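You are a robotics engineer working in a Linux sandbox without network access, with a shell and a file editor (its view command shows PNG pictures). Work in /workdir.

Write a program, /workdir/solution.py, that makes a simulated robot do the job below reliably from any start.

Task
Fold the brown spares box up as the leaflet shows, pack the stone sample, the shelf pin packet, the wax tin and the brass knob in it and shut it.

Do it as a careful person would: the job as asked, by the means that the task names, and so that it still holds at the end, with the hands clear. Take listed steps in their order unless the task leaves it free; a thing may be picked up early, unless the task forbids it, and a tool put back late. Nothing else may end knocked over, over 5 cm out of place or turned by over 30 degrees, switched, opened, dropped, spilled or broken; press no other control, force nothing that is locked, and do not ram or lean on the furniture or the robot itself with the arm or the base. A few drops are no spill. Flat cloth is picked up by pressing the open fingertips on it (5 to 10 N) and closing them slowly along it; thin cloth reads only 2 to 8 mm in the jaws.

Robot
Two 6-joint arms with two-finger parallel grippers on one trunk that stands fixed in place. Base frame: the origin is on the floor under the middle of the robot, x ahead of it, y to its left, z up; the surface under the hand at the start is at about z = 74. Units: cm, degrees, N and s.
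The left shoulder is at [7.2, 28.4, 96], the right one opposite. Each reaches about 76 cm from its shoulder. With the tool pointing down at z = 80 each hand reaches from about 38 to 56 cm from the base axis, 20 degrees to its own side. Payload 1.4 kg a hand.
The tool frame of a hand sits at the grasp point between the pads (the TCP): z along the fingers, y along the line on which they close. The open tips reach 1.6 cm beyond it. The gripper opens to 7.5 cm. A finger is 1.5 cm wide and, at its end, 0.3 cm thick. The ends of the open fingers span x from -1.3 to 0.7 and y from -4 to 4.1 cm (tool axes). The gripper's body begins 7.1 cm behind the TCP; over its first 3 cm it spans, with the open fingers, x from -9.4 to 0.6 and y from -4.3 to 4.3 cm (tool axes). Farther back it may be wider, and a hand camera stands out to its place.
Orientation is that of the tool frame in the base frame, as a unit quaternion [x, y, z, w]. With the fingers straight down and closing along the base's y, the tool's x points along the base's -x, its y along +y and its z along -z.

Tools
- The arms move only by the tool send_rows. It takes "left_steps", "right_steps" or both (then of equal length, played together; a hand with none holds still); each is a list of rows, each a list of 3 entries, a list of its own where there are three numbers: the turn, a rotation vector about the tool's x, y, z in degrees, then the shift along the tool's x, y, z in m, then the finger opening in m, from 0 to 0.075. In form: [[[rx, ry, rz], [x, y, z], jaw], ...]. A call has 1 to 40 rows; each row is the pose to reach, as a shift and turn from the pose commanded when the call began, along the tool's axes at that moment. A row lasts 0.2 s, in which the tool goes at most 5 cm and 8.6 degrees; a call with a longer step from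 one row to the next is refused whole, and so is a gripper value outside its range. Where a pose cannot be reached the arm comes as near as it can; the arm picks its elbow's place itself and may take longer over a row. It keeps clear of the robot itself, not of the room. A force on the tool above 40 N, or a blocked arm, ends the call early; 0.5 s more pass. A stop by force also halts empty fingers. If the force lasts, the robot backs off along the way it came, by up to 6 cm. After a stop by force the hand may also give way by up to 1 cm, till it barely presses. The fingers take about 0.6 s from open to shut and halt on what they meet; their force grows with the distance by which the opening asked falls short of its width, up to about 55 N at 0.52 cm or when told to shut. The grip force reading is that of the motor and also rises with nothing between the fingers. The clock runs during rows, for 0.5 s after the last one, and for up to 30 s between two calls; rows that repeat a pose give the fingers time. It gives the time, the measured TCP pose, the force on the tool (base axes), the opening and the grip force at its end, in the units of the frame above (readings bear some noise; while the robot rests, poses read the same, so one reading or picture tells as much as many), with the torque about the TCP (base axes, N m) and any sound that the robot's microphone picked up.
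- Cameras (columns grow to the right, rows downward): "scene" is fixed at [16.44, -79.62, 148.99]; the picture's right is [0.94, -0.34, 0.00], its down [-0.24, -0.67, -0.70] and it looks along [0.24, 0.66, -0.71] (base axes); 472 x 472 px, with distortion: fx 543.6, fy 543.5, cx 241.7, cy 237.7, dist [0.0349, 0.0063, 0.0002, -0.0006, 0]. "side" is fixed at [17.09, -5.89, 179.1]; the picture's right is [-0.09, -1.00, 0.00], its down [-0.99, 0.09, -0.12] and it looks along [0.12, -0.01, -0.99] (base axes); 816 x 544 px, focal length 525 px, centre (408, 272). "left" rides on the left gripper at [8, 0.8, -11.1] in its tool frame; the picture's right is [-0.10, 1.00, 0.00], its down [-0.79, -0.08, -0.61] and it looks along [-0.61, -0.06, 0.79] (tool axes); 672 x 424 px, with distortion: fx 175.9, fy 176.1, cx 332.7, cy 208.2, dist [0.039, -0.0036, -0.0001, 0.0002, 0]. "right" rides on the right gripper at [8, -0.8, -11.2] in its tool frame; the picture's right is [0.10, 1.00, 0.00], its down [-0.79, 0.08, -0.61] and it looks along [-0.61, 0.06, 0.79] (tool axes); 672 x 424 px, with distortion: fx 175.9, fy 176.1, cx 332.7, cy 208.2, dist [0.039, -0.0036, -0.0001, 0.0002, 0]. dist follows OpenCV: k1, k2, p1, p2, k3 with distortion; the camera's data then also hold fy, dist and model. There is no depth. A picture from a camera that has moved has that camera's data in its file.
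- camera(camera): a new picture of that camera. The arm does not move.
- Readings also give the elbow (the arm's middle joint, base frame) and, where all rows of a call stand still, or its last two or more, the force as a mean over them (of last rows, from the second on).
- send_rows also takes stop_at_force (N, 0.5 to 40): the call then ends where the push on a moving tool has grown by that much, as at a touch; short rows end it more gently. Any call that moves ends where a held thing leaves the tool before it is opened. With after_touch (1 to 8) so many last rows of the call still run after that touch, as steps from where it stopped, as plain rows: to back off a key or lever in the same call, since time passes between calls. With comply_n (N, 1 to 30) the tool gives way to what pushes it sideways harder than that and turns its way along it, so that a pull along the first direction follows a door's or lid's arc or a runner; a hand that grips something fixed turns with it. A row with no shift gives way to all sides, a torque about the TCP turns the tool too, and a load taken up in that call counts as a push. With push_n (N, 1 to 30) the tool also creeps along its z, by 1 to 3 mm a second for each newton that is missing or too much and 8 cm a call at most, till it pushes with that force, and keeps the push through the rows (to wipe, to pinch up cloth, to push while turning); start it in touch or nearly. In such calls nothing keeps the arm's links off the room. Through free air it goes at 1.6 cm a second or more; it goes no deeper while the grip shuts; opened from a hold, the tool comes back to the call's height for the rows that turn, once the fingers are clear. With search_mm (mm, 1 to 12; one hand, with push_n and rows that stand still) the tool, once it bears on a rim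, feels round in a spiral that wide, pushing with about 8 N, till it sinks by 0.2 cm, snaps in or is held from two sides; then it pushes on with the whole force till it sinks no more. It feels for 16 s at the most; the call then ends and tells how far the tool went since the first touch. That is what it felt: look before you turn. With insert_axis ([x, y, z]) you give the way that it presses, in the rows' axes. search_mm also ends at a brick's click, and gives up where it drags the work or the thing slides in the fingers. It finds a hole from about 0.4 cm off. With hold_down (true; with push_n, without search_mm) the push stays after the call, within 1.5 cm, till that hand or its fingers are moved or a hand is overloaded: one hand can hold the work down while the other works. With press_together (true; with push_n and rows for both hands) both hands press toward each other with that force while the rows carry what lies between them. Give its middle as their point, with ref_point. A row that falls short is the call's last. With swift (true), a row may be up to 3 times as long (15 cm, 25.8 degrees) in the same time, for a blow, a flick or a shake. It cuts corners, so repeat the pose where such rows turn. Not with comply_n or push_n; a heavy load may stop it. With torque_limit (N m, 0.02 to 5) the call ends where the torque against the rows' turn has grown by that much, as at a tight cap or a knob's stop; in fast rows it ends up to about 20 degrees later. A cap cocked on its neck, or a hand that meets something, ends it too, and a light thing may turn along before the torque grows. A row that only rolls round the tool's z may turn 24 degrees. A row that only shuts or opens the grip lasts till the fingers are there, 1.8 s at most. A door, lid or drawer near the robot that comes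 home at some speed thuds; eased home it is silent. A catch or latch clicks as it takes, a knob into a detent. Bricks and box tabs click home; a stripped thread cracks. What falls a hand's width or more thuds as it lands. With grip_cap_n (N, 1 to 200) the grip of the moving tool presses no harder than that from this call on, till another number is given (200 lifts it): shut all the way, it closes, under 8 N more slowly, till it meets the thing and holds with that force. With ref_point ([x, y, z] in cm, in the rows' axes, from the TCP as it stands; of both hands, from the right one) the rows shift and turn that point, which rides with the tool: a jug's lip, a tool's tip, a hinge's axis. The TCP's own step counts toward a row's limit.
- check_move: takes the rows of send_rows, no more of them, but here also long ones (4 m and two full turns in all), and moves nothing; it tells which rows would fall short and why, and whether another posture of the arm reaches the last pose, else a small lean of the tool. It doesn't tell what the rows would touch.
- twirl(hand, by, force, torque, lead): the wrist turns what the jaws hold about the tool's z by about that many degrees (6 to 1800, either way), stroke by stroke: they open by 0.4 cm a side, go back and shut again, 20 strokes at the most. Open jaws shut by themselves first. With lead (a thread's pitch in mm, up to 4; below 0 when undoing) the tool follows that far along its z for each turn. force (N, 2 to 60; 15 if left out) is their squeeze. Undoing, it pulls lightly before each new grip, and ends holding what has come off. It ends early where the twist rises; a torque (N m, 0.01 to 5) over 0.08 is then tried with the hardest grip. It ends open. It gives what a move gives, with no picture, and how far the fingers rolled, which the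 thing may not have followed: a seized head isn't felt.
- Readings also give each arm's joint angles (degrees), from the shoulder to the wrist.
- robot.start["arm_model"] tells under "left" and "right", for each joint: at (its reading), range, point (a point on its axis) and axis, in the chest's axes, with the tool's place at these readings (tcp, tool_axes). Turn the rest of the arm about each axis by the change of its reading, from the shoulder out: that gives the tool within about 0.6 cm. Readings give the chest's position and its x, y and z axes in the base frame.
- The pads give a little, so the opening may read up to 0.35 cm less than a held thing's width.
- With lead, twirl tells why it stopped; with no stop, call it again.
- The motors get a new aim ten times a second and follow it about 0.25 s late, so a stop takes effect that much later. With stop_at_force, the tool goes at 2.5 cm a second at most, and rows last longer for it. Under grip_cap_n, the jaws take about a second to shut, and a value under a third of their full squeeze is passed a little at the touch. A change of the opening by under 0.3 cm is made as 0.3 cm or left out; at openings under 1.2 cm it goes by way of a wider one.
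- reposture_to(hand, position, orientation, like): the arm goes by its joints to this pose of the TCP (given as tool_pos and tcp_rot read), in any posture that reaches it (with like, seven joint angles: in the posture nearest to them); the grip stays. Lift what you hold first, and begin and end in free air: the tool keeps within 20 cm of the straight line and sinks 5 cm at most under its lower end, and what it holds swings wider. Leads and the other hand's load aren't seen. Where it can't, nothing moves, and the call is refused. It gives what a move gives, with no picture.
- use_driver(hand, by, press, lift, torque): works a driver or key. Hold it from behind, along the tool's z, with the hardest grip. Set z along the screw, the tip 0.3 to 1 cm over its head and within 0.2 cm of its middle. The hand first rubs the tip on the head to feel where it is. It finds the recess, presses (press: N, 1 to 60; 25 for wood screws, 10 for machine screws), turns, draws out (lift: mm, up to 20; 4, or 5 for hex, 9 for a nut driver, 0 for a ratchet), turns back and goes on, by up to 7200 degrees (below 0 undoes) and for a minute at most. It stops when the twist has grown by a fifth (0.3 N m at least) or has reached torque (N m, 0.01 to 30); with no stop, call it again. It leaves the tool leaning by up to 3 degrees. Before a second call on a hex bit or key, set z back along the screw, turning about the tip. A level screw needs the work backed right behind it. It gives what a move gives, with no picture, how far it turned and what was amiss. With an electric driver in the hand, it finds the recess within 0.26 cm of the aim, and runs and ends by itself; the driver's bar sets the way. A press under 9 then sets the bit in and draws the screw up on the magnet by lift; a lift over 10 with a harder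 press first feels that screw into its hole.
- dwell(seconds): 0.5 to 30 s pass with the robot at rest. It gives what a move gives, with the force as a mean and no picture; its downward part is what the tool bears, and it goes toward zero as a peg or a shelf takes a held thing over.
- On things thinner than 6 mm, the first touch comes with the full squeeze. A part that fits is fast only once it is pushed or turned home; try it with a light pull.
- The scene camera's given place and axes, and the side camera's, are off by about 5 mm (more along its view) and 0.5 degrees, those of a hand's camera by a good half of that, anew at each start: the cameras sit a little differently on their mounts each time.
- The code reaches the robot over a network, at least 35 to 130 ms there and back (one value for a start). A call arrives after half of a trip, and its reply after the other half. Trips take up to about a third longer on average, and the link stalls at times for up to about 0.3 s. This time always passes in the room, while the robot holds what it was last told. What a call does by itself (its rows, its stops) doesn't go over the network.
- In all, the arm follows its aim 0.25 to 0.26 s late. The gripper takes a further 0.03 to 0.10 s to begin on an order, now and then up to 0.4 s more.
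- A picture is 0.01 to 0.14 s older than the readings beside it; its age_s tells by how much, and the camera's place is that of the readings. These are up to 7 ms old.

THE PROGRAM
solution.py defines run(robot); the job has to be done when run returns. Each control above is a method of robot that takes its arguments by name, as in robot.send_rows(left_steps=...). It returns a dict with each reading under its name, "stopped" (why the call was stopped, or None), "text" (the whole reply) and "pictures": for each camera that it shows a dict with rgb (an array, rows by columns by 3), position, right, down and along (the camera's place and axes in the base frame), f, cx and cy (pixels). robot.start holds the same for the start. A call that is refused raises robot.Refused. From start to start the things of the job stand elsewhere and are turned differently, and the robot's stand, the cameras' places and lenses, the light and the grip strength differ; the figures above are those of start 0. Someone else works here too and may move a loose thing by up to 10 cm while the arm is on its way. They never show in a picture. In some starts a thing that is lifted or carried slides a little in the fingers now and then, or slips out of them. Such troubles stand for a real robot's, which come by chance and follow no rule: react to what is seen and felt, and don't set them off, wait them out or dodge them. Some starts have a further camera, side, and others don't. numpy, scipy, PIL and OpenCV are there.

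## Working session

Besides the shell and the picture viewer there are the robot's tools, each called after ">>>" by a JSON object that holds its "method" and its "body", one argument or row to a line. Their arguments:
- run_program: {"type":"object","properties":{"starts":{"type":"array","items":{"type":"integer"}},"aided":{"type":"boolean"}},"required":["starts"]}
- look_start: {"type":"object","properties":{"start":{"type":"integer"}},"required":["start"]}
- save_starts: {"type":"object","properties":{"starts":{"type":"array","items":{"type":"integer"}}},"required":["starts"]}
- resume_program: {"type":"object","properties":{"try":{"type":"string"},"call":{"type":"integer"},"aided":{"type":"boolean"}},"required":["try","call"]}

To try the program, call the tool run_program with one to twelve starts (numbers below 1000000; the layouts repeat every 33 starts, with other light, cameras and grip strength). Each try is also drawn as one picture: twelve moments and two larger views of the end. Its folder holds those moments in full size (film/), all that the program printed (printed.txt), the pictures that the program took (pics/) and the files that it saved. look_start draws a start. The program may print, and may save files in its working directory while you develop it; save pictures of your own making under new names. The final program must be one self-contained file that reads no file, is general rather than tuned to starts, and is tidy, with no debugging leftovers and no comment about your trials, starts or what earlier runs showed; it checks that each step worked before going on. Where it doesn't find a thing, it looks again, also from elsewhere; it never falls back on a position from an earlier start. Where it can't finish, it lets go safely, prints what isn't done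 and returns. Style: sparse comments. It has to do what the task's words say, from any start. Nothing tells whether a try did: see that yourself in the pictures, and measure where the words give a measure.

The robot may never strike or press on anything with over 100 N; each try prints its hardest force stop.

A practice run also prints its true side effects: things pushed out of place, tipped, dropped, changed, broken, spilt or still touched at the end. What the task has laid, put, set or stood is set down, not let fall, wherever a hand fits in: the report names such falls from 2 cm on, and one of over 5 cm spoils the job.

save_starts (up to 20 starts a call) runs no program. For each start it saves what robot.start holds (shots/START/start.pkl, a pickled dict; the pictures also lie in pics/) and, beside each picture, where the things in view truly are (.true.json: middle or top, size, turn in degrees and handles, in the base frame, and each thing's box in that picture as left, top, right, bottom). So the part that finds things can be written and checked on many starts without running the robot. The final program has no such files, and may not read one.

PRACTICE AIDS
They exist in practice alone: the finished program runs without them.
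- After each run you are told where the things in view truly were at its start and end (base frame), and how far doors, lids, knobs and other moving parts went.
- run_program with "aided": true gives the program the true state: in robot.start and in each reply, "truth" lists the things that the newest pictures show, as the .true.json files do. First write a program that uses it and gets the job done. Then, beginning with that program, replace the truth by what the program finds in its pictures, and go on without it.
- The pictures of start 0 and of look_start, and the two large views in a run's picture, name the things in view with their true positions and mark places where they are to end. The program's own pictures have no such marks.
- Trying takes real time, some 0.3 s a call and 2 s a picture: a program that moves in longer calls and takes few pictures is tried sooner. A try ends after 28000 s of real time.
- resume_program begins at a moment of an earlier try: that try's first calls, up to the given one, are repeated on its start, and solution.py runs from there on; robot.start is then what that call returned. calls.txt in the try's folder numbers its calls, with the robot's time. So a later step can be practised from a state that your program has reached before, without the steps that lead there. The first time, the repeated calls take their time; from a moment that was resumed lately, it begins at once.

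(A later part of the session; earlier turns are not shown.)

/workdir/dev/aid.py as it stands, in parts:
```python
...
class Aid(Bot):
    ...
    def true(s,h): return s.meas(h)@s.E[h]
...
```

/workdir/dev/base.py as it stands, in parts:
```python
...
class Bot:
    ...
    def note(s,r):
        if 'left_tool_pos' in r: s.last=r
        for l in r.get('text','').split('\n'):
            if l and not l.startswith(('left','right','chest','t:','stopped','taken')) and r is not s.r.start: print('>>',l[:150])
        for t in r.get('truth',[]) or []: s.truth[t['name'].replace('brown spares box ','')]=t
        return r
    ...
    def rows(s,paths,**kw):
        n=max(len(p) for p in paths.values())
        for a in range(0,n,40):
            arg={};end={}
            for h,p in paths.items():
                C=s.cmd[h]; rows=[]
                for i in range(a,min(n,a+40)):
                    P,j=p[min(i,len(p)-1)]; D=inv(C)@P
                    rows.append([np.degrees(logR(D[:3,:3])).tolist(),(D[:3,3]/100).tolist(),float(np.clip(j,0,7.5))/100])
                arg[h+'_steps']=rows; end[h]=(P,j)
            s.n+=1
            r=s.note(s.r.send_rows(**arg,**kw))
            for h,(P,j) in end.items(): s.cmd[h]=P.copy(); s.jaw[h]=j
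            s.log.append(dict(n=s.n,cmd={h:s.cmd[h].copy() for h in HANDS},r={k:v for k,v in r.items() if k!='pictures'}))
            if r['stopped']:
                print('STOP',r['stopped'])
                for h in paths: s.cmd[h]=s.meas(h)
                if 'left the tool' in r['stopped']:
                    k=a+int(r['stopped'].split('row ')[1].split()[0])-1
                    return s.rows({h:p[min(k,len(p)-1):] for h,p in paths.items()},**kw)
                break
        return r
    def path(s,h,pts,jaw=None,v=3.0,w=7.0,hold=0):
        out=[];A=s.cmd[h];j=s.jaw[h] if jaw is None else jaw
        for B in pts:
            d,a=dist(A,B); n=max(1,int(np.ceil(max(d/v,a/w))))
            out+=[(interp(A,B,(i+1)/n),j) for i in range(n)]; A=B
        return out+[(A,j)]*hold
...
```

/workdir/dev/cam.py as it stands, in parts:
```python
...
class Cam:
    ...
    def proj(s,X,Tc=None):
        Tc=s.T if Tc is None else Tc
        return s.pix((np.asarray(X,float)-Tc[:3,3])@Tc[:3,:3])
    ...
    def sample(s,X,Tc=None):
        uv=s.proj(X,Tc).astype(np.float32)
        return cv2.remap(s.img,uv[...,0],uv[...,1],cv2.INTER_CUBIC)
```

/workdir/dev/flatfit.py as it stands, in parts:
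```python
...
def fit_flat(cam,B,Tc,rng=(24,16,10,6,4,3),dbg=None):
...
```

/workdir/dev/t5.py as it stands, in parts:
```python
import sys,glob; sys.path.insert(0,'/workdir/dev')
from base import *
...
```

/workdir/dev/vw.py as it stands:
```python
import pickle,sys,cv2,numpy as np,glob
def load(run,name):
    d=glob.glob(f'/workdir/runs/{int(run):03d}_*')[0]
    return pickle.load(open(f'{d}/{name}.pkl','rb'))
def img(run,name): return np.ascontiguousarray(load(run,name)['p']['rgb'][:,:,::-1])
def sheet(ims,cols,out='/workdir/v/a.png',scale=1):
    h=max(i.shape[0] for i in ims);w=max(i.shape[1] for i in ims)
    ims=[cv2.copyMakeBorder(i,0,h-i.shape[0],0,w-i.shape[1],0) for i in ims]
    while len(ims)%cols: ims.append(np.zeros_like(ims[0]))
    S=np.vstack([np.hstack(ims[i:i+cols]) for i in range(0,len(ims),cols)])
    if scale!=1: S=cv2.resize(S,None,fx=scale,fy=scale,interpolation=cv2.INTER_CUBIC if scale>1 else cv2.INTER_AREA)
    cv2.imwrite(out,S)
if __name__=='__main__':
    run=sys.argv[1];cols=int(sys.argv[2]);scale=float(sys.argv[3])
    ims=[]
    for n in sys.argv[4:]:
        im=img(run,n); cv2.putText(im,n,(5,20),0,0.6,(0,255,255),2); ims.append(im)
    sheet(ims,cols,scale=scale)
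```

>>> {"method": "resume_program", "body": {
  "try": "037_start23",
  "call": 154,
  "aided": true
}}

```text
start 23: the program ran to its end; ended at 357 s after 17 calls; force stops 0; side effects: none; picture: runs/039_start23/film.png
truly, at the start (base frame, cm): brown spares box middle [39.1, 3.3, 74.1], turned -87.0 degrees; stone sample middle [30.2, 27.3, 74.9], turned 141.0 degrees; brown spares box inside top [39.2, 3.3, 74.2], turned -87.0 degrees; shelf pin packet middle [42.7, 30.9, 74.9], turned -20.0 degrees; wax tin middle [51.6, -18.9, 74.9], turned -76.0 degrees; brass knob middle [42.5, -22.5, 75.0], turned 91.0 degrees; brown spares box left side middle [38.5, 16.0, 74.1], turned to 0.0 degrees (shut 90.0, open 0.0); brown spares box left front ear middle [28.9, 15.5, 74.1], turned to -0.0 degrees (shut 90.0, open 0.0); brown spares box left back ear middle [48.0, 16.4, 74.1], turned to 0.0 degrees (shut 90.0, open 0.0); brown spares box front wall middle [29.5, 2.9, 74.1], turned to -0.0 degrees (shut 90.0, open 0.0); brown spares box wall top middle [26.7, 2.7, 74.1], turned to -0.0 degrees (shut 90.0, open 0.0); brown spares box back wall middle [48.7, 3.7, 74.1], turned to -0.0 degrees (shut 90.0, open 0.0); brown spares box inner wall middle [23.9, 2.6, 74.1], turned to -0.0 degrees (shut 90.0, open 0.0); brown spares box left lid wing middle [57.7, 15.9, 74.1], turned to 0.0 degrees (shut 90.0, open 0.0); brown spares box lid middle [57.9, 4.1, 74.1], turned to 0.0 degrees (shut 90.0, open 0.0); brown spares box right side middle [39.7, -9.4, 74.1], turned to 0.0 degrees (shut 90.0, open 0.0)
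truly, at the end (base frame, cm): brown spares box middle [40.3, 3.9, 74.1], turned -88.0 degrees; stone sample middle [30.2, 27.3, 74.9], turned 141.0 degrees; brown spares box inside top [40.4, 3.9, 74.2], turned -88.0 degrees; shelf pin packet middle [42.7, 30.9, 74.9], turned -20.0 degrees; wax tin middle [51.6, -18.9, 74.9], turned -76.0 degrees; brass knob middle [42.5, -22.5, 75.0], turned 91.0 degrees; brown spares box wall top middle [33.5, 3.7, 79.3], turned to 92.6 degrees (shut 90.0, open 0.0); brown spares box left side middle [39.9, 14.1, 76.7], turned to 89.4 degrees (shut 90.0, open 0.0); brown spares box right side middle [40.7, -6.2, 76.7], turned to 89.4 degrees (shut 90.0, open 0.0); brown spares box inner wall middle [33.8, 3.7, 76.7], turned to 86.6 degrees (shut 90.0, open 0.0); brown spares box front wall middle [33.3, 3.7, 76.7], turned to 89.5 degrees (shut 90.0, open 0.0); brown spares box left back ear middle [47.1, 11.6, 76.7], turned to 82.7 degrees (shut 90.0, open 0.0); brown spares box right back ear middle [47.6, -3.2, 76.7], turned to 82.6 degrees (shut 90.0, open 0.0); brown spares box back wall middle [49.8, 4.3, 74.1], turned to -0.0 degrees (shut 90.0, open 0.0); brown spares box left lid wing middle [58.9, 16.4, 74.1], turned to 0.0 degrees (shut 90.0, open 0.0); brown spares box lid middle [59.0, 4.6, 74.1], turned to 0.0 degrees (shut 90.0, open 0.0)
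truly, parts that move: brown spares box left side turns from 90 (shut) to 0 (open) degrees: 0 at the start, 0 to 89.4 on the way, 89.4 at the end; brown spares box left front ear turns from 90 (shut) to 0 (open) degrees: -0 at the start, -0 to -0 on the way, -0 at the end; brown spares box left back ear turns from 90 (shut) to 0 (open) degrees: 0 at the start, 0 to 82.7 on the way, 82.7 at the end; brown spares box front wall turns from 90 (shut) to 0 (open) degrees: -0 at the start, -0 to 90.5 on the way, 89.5 at the end; brown spares box wall top turns from 90 (shut) to 0 (open) degrees: -0 at the start, -0 to 92.6 on the way, 92.6 at the end; brown spares box back wall turns from 90 (shut) to 0 (open) degrees: -0 at the start, -1.9 to -0 on the way, -0 at the end; brown spares box inner wall turns from 90 (shut) to 0 (open) degrees: -0 at the start, -0 to 105.1 on the way, 86.6 at the end; brown spares box left lid wing turns from 90 (shut) to 0 (open) degrees: 0 at the start, 0 to 0 on the way, 0 at the end
light [89.7, 74.2, 104.6] l [-6.7  6.4  2.4] e [-0.  -0.1 -0.1] 0.7 [-3  1  1] [40.6, 3.0] -92 0 | 
drag down [89.7, 74.3, 104.6] l [-6.7  6.2  1. ] e [-0.1 -0.3  0.2] 0.7 [-2  0  9] [40.6, 3.0] -92 0 | 
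press [89.7, 74.3, 104.6] r [-6.7 -7.9  5.2] e [-0.1  0.1  0.9] 0.0 [  0 -10  17] [40.6, 3.0] -92 0 | 
pitch 6 [89.6, 74.3, 104.6] l [-6.7  6.3  0.9] e [-0.1 -0.2  0.1] 0.7 [2 1 3] [40.6, 3.2] -92 3 | 
>> heard: click, click
pitch -6 [90.5, 91.0, 89.5] l [-5.9  6.7  0.8] e [ 0.8  0.2 -0. ] 0.6 [-5  1  4] [41.3, 3.1] -94 0 |  heard: click, click
25 [89.5, 91.0, 89.5] l [-6.3  6.6  0.8] e [0.3 0.1 0. ] 0.6 [3 1 4] [41.1, 3.4] -93 1 | 
jaw 0.8 [89.5, 91.6, 88.0] l [-6.5  6.6  0.7] e [ 0.2  0.1 -0.1] 0.8 [ 2 -1 -2] [41.0, 3.5] -92 0 | 
jaw 1.2 [89.5, 91.6, 87.6] l [-6.5  6.4  0.7] e [ 0.2 -0.1 -0.1] 1.2 [-1 -1  0] [40.9, 3.5] -92 0 | 
jaw 3 [89.5, 91.6, 87.6] l [-6.5  6.4  0.7] e [ 0.2 -0.1 -0.1] 3.0 [ 0  1 -2] [40.9, 3.5] -92 0 | 
foot -6.3 [89.5, 91.9, 87.5] l [-8.5  6.4  1.2] e [ 0.2 -0.1 -0.1] 5.0 [ 3  0 -2] [40.9, 3.5] -92 0 | 
foot -7 [89.5, 92.1, 87.5] l [-9.1  6.4  1.2] e [ 0.3 -0.1 -0.1] 5.0 [ 4  0 -3] [40.6, 3.8] -90 0 | 
foot -7.7 [89.5, 92.5, 87.5] l [-9.7  6.4  1.2] e [ 0.4 -0.1 -0.1] 5.0 [ 3  0 -1] [40.3, 4.0] -88 0 | 
free [89.5, 92.6, 86.6] l [-6.9  6.5  8.9] e [-0.3 14.5 -0.1] 5.0 [ 3  0 -1] [40.3, 3.9] -88 0 |
```

```bash
cd /workdir
python3 - <<'E'
import pickle,cv2,numpy as np,sys
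sys.path.insert(0,'/workdir/dev')
from vw import sheet
ims=[]
for k in range(33):
    s=pickle.load(open(f'/workdir/shots/{k}/start.pkl','rb'))
    im=np.ascontiguousarray(s['pictures']['left']['rgb'][:,:,::-1]); im=cv2.resize(im[:300],(300,134),interpolation=cv2.INTER_AREA); cv2.putText(im,str(k),(3,14),0,.5,(0,255,255),1); ims.append(im)
    if k<3: print({n:(p['rgb'].shape,round(p['f'])) for n,p in s['pictures'].items()},s['left_tool_pos'],s['right_tool_pos'])
sheet(ims,5)
E
```

```text
{'scene': ((472, 472, 3), 544), 'right': ((424, 672, 3), 176), 'left': ((424, 672, 3), 176), 'side': ((544, 816, 3), 525)} [27.18, -2.56, 95.32] [28.13, -27.73, 95.18]
{'scene': ((472, 472, 3), 445), 'right': ((424, 672, 3), 176), 'left': ((424, 672, 3), 176), 'side': ((544, 816, 3), 747)} [31.34, 11.6, 95.17] [29.18, -16.36, 98.39]
{'scene': ((472, 472, 3), 531), 'right': ((424, 672, 3), 176), 'left': ((424, 672, 3), 176), 'side': ((544, 816, 3), 533)} [25.44, 9.89, 101.08] [31.48, -11.54, 99.6]
```

View /workdir/v/a.png

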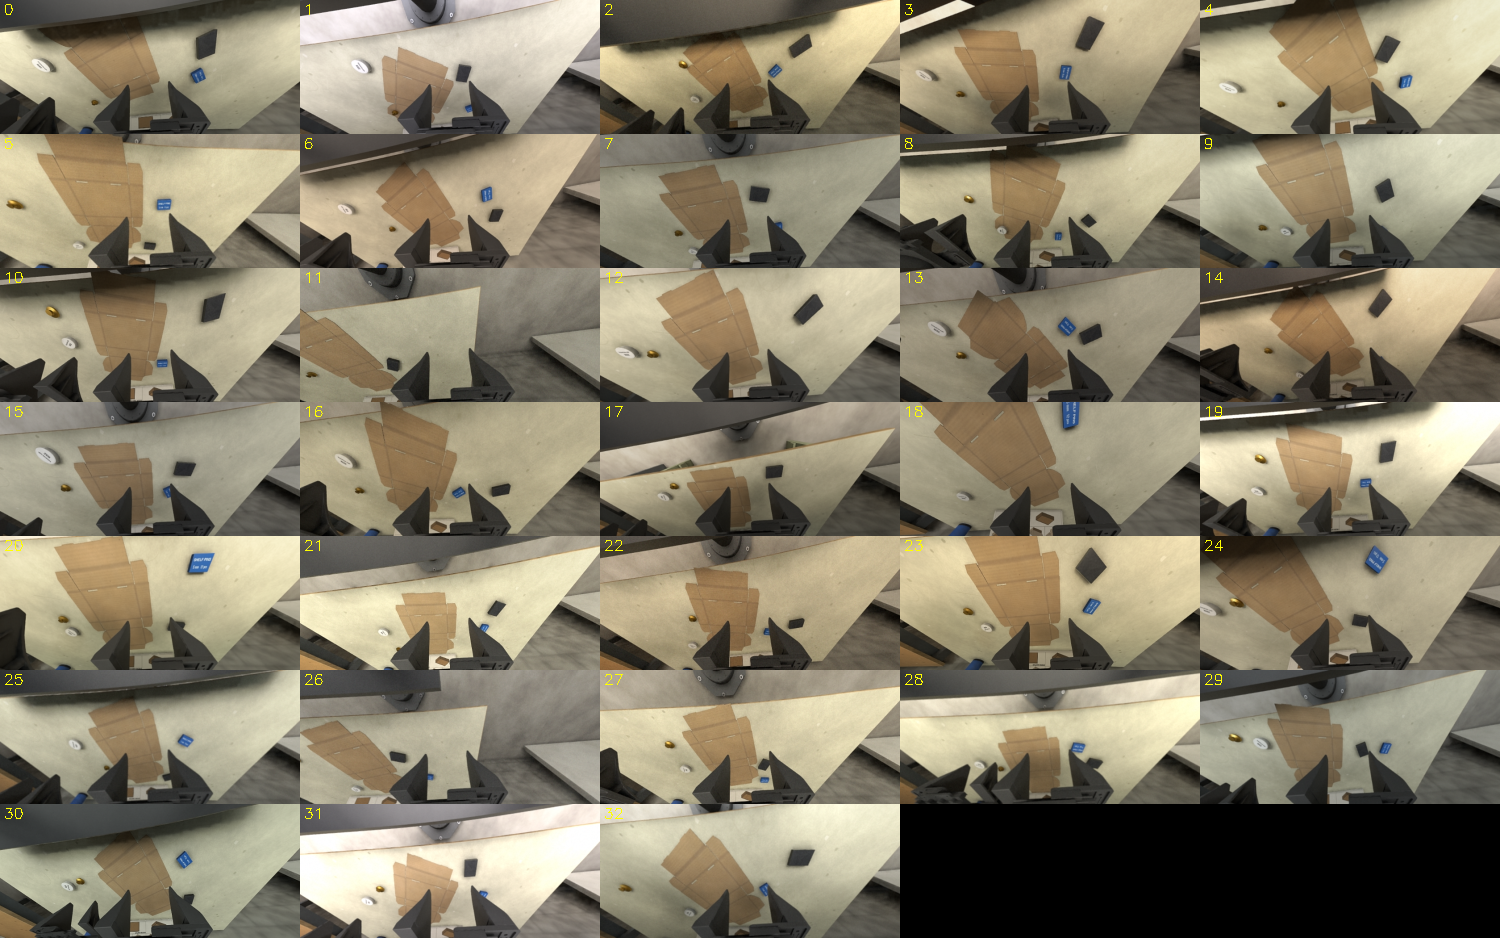

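```bash
cd /workdir; cat > dev/truths.py <<'E'
import json,glob,pickle
def truth(k):
    T={}
    for f in glob.glob(f'/workdir/shots/{k}/pics/*.true.json'):
        j=json.load(open(f)); j=j if isinstance(j,list) else j.get('things',j.get('truth'))
        for t in j: T[t['name'].replace('brown spares box ','')]=t
    return T
def start(k): return pickle.load(open(f'/workdir/shots/{k}/start.pkl','rb'))
E
python3 - <<'E'
import sys; sys.path.insert(0,'/workdir/dev')
from truths import *
import numpy as np
for k in range(33):
    T=truth(k); B=T['brown spares box']; s=start(k); o=f"{k:2d} box {B['centre'][0]:.0f},{B['centre'][1]:.0f},{(B['yaw']+270)%360-180:.0f} z{B['centre'][2]}"
    for n in ('stone sample','shelf pin packet','wax tin','brass knob'):
        t=T.get(n)
        if not t: o+=' ?'; continue
        x,y,z=t['centre']; g=np.sign(y); d=np.hypot(x-6,y-30*g); az=np.degrees(np.arctan2(y-30*g,x-6))
        o+=f" | {x:.0f},{y:.0f} d{d:.0f}"+(f" a{(t['yaw']-az)%180-90:.0f}" if n[0]=='s' else '')+('^' if t['foot_top_z'][0]>74.05 else '')
    print(o,np.round(s['arm_model']['left']['point'][0],0)[:2],{tuple(T[n]['size']) for n in ('stone sample','wax tin') if n in T}-{(5,7,1.8),(5,5,1.9)} or '')
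E
```

```text
 0 box 30,-17,-163 z74.1 | 26,16 d24 a53 | 37,17 d33 a-35 | 26,-44 d25 | 48,-37 d43 [ 6. 30.] 
 1 box 45,-6,-30 z74.1 | 38,18 d34 a6 | 60,21 d55 a29 | 30,-21 d25 | 57,-24 d52^ [ 6. 30.] 
 2 box 34,-2,23 z74.1 | 25,32 d19 a-65 | 34,23 d29 a59 | 46,-25 d40 | 26,-20 d22 [ 6. 30.] 
 3 box 39,6,-14 z74.1 | 30,42 d27 a-58 | 41,34 d35 a66 | 29,-25 d24 | 41,-20 d36 [ 6. 30.] 
 4 box 33,7,23 z74.1 | 30,27 d24 a-21 | 45,38 d39 a85 | 36,-35 d30 | 48,-24 d43 [ 6. 30.] 
 5 box 38,11,0 z74.1 | 65,30 d59 a82 | 38,34 d32 a-3 | 64,-10 d61 | 40,-22 d35 [ 6. 30.] 
 6 box 38,-1,23 z74.1 | 48,39 d43 a-21 | 36,33 d30 a-84 | 30,-34 d25 | 46,-22 d41 [ 6. 30.] 
 7 box 41,-6,6 z74.1 | 32,16 d30 a-74 | 50,26 d44 a-75 | 63,-25 d57 | 48,-26 d42 [ 6. 30.] 
 8 box 33,4,-25 z74.1 | 47,36 d42 a38 | 58,19 d53 a-82 | 49,-14 d46^ | 31,-23 d26 [ 6. 30.] 
 9 box 35,4,6 z74.1 | 36,33 d31 a20 | 57,35 d52 a-52 | 51,-18 d47 | 48,-29 d42 [ 6. 30.] 
10 box 34,3,-11 z74.1 | 27,35 d22 a-3 | 50,18 d45 a14 | 35,-23 d30 | 24,-22 d20 [ 6. 30.] 
11 box 43,-5,9 z74.1 | 51,18 d46 a-15 | 64,26 d58 a42 | 48,-38 d43 | 52,-29 d46 [ 6. 30.] 
12 box 41,6,13 z74.1 | 33,40 d29 a-63 | 57,31 d51 a-58 | 41,-30 d35 | 43,-23 d38 [ 6. 30.] 
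13 box 49,12,-147 z74.1 | 36,39 d31 a-84 | 32,30 d26 a-45 | 29,-17 d26 | 40,-18 d36 [ 6. 30.] 
14 box 35,11,27 z74.1 | 25,40 d21 a-72 | 54,44 d50 a-72 | 58,-11 d55 | 38,-18 d34 [ 6. 30.] 
15 box 43,-4,-1 z74.1 | 36,24 d31 a-89 | 47,19 d42 a-50 | 27,-24 d22 | 40,-28 d34 [ 6. 30.] 
16 box 39,2,-24 z74.1 | 51,40 d46 a-90 | 51,20 d46 a45 | 32,-22 d27 | 46,-30 d40 [ 6. 30.] 
17 box 46,-12,-2 z74.1 | 33,17 d30 a-67 | 54,23 d49 a-13 | 38,-41 d34 | 33,-32 d27 [ 6. 30.] 
18 box 35,3,23 z74.1 | 22,34 d17 a70 | 28,25 d22 a-71 | 54,-25 d48 | 23,-30 d17 [ 6. 30.] 
19 box 38,-1,-15 z74.1 | 30,30 d24 a4 | 43,22 d38 a13 | 43,-36 d38 | 28,-23 d23 [ 6. 30.] 
20 box 40,2,3 z74.1 | 52,29 d46 a79 | 28,32 d23 a-10 | 52,-23 d46 | 45,-23 d40 [ 6. 30.] 
21 box 44,-2,-6 z74.1 | 38,34 d33 a-33 | 51,30 d45 a71 | 44,-29 d38 | 61,-30 d55 [ 6. 30.] 
22 box 40,2,-12 z74.1 | 51,38 d46 a83 | 55,23 d49 a-8 | 58,-26 d52 | 40,-16 d36 [ 6. 30.] 
23 box 39,3,3 z74.1 | 30,27 d24 a57 | 43,31 d37 a69 | 52,-19 d47 | 42,-22 d37 [ 6. 30.] 
24 box 31,6,17 z74.1 | 45,35 d39 a63 | 25,41 d22 a-68 | 31,-23 d26 | 31,-12 d31 [ 6. 30.] 
25 box 37,-6,12 z74.1 | 60,16 d56 a-55 | 35,21 d30 a-11 | 34,-32 d28 | 51,-24 d45 [ 6. 30.] 
26 box 42,-6,11 z74.1 | 40,17 d37 a-88 | 56,30 d50 a-17 | 64,-22 d58 | 38,-35 d33 [ 6. 30.] 
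27 box 45,10,9 z74.1 | 55,30 d49 a-25 | 69,32 d63 a-9 | 55,-16 d51 | 40,-15 d37 [ 6. 30.] 
28 box 44,-4,3 z74.1 | 46,29 d40 a75 | 36,19 d32 a8 | 44,-34 d38 | 48,-25 d43 [ 6. 30.] 
29 box 38,-2,-13 z74.1 | 42,23 d37 a23 | 44,35 d38 a66 | 31,-21 d26 | 27,-30 d21 [ 6. 30.] 
30 box 35,1,24 z74.1 | 52,29 d46 a1 | 28,23 d23 a-34 | 34,-35 d28 | 32,-28 d26 [ 6. 30.] 
31 box 43,-7,-24 z74.1 | 31,16 d28 a29 | 46,24 d41 a81 | 44,-39 d39 | 38,-29 d32 [ 6. 30.] 
32 box 44,9,29 z74.1 | 35,44 d32 a58 | 47,33 d41 a-62 | 58,-10 d56 | 41,-30 d35 [ 6. 30.] 
```

```bash
cd /workdir; python3 - <<'E'
import sys; sys.path.insert(0,'/workdir/dev')
from truths import *
from cam import *
from vw import sheet
ims=[]
for k in (0,1,5,11,13,17,18,24):
    s=start(k)
    Y,X=np.meshgrid(np.arange(80,-80,-.42),np.arange(100,0,-.42)); P=np.stack([X,Y,0*X+74],-1)
    for n in ('scene','left'):
        c=Cam(s['pictures'][n]); im=np.ascontiguousarray(c.sample(P)[:,:,::-1]); im[((P-c.T[:3,3])@c.T[:3,2])<1]=0
        for y in (-40,0,40): cv2.line(im,(int((80-y)/.42),0),(int((80-y)/.42),238),(0,0,255),1)
        for x in (20,60): cv2.line(im,(0,int((100-x)/.42)),(380,int((100-x)/.42)),(0,0,255),1)
        cv2.putText(im,f'{k} {n}',(3,14),0,.5,(0,255,255),1); ims.append(im)
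sheet(ims,4)
E
```

```text
(no output)
```

View /workdir/v/a.png

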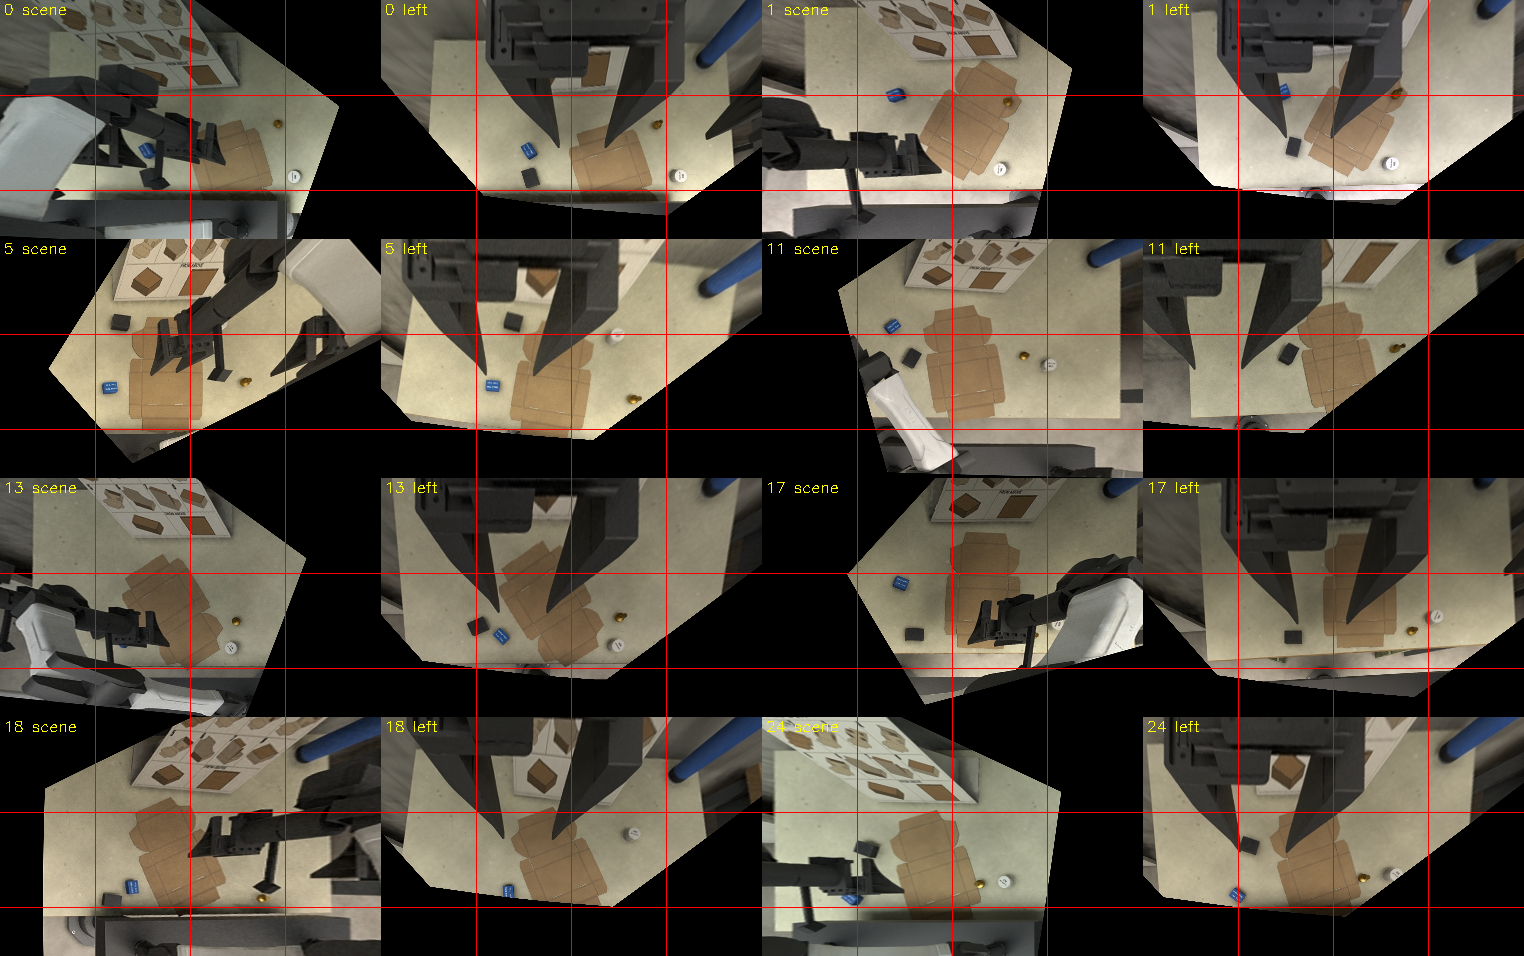

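```bash
cd /workdir; python3 - <<'E'
import sys; sys.path.insert(0,'/workdir/dev')
from truths import *
from flatfit import *
np.set_printoptions(precision=2,suppress=True,linewidth=170)
acc={}
for k in range(33):
    s=start(k); Tt=truth(k); t=Tt['brown spares box']; B=T(Rz(t['yaw']+90),[*t['centre'][:2],74.0])
    for n in ('left','right'):
        c=Cam(s['pictures'][n]); Tc,m,sd=fit_flat(c,B,c.T)
        if m<60: continue
        im=cv2.GaussianBlur(c.img.astype(np.float32),(0,0),.7)+3
        def col(P):
            u=c.proj(P,Tc); ok=(u[:,0]>0)&(u[:,0]<671)&(u[:,1]>0)&(u[:,1]<np.where(abs(u[:,0]-335)<130,175,300))
            if ok.sum()<len(P)*.5: return None
            v=im[u[ok,1].astype(int),u[ok,0].astype(int)]; return np.c_[np.log(v[:,0]/v[:,1]),np.log(v[:,1]/v[:,2]),np.log(v.mean(1))]
        g=np.random.default_rng(0)
        card=col(np.c_[g.uniform(-6,6,200),g.uniform(-14,14,200),np.zeros(200)]@B[:3,:3].T+B[:3,3])
        tab=col(np.c_[g.uniform(-6,8,200),g.choice([-1,1],200)*g.uniform(17,22,200),np.zeros(200)]@B[:3,:3].T+B[:3,3])
        if card is None or tab is None: continue
        t0=np.median(tab,0); acc.setdefault('table abs',[]).append(t0); acc.setdefault('card',[]).append(np.median(card,0)-t0); acc.setdefault('table sd',[]).append(1.48*np.median(abs(tab-t0),0)); acc.setdefault('card sd',[]).append(1.48*np.median(abs(card-np.median(card,0)),0))
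        for it,r in (('stone sample',1.8),('shelf pin packet',1.5),('wax tin',1.7),('brass knob',.9)):
            if it in Tt:
                v=col(np.c_[g.uniform(-r,r,(100,2))*.8,np.full(100,.9)]+Tt[it]['centre'])
                if v is not None: acc.setdefault(it,[]).append(np.median(v,0)-t0)
for n,v in acc.items(): v=np.array(v); print(f'{n:18s}',len(v),*[np.percentile(v[:,i],[0,10,50,90,100]) for i in range(3)])
E
```

```text
table abs          33 [0.02 0.03 0.05 0.08 0.12] [0.14 0.15 0.19 0.23 0.24] [4.96 5.02 5.12 5.26 5.42]
card               33 [0.14 0.14 0.15 0.16 0.16] [0.14 0.15 0.16 0.17 0.17] [-0.38 -0.34 -0.29 -0.25 -0.08]
table sd           33 [0.   0.   0.   0.01 0.01] [0.   0.   0.01 0.01 0.02] [0.03 0.03 0.07 0.12 0.24]
card sd            33 [0.   0.   0.01 0.01 0.01] [0.01 0.01 0.01 0.01 0.01] [0.02 0.02 0.04 0.06 0.1 ]
stone sample       19 [-0.05 -0.04 -0.03 -0.02 -0.  ] [-0.18 -0.17 -0.15 -0.14 -0.13] [-1.33 -1.22 -1.11 -0.93 -0.84]
shelf pin packet   22 [-0.62 -0.57 -0.46 -0.37  0.03] [-0.65 -0.64 -0.57 -0.52 -0.02] [-1.42 -0.65 -0.46 -0.38 -0.32]
wax tin            23 [-0.03 -0.03 -0.02 -0.01  0.01] [-0.14 -0.13 -0.11 -0.1   0.  ] [-0.03  0.01  0.15  0.31  0.33]
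brass knob         25 [-0.    0.2   0.21  0.25  0.27] [0.02 0.63 0.74 0.88 0.95] [-1.32 -1.11 -0.93 -0.29 -0.12]
```

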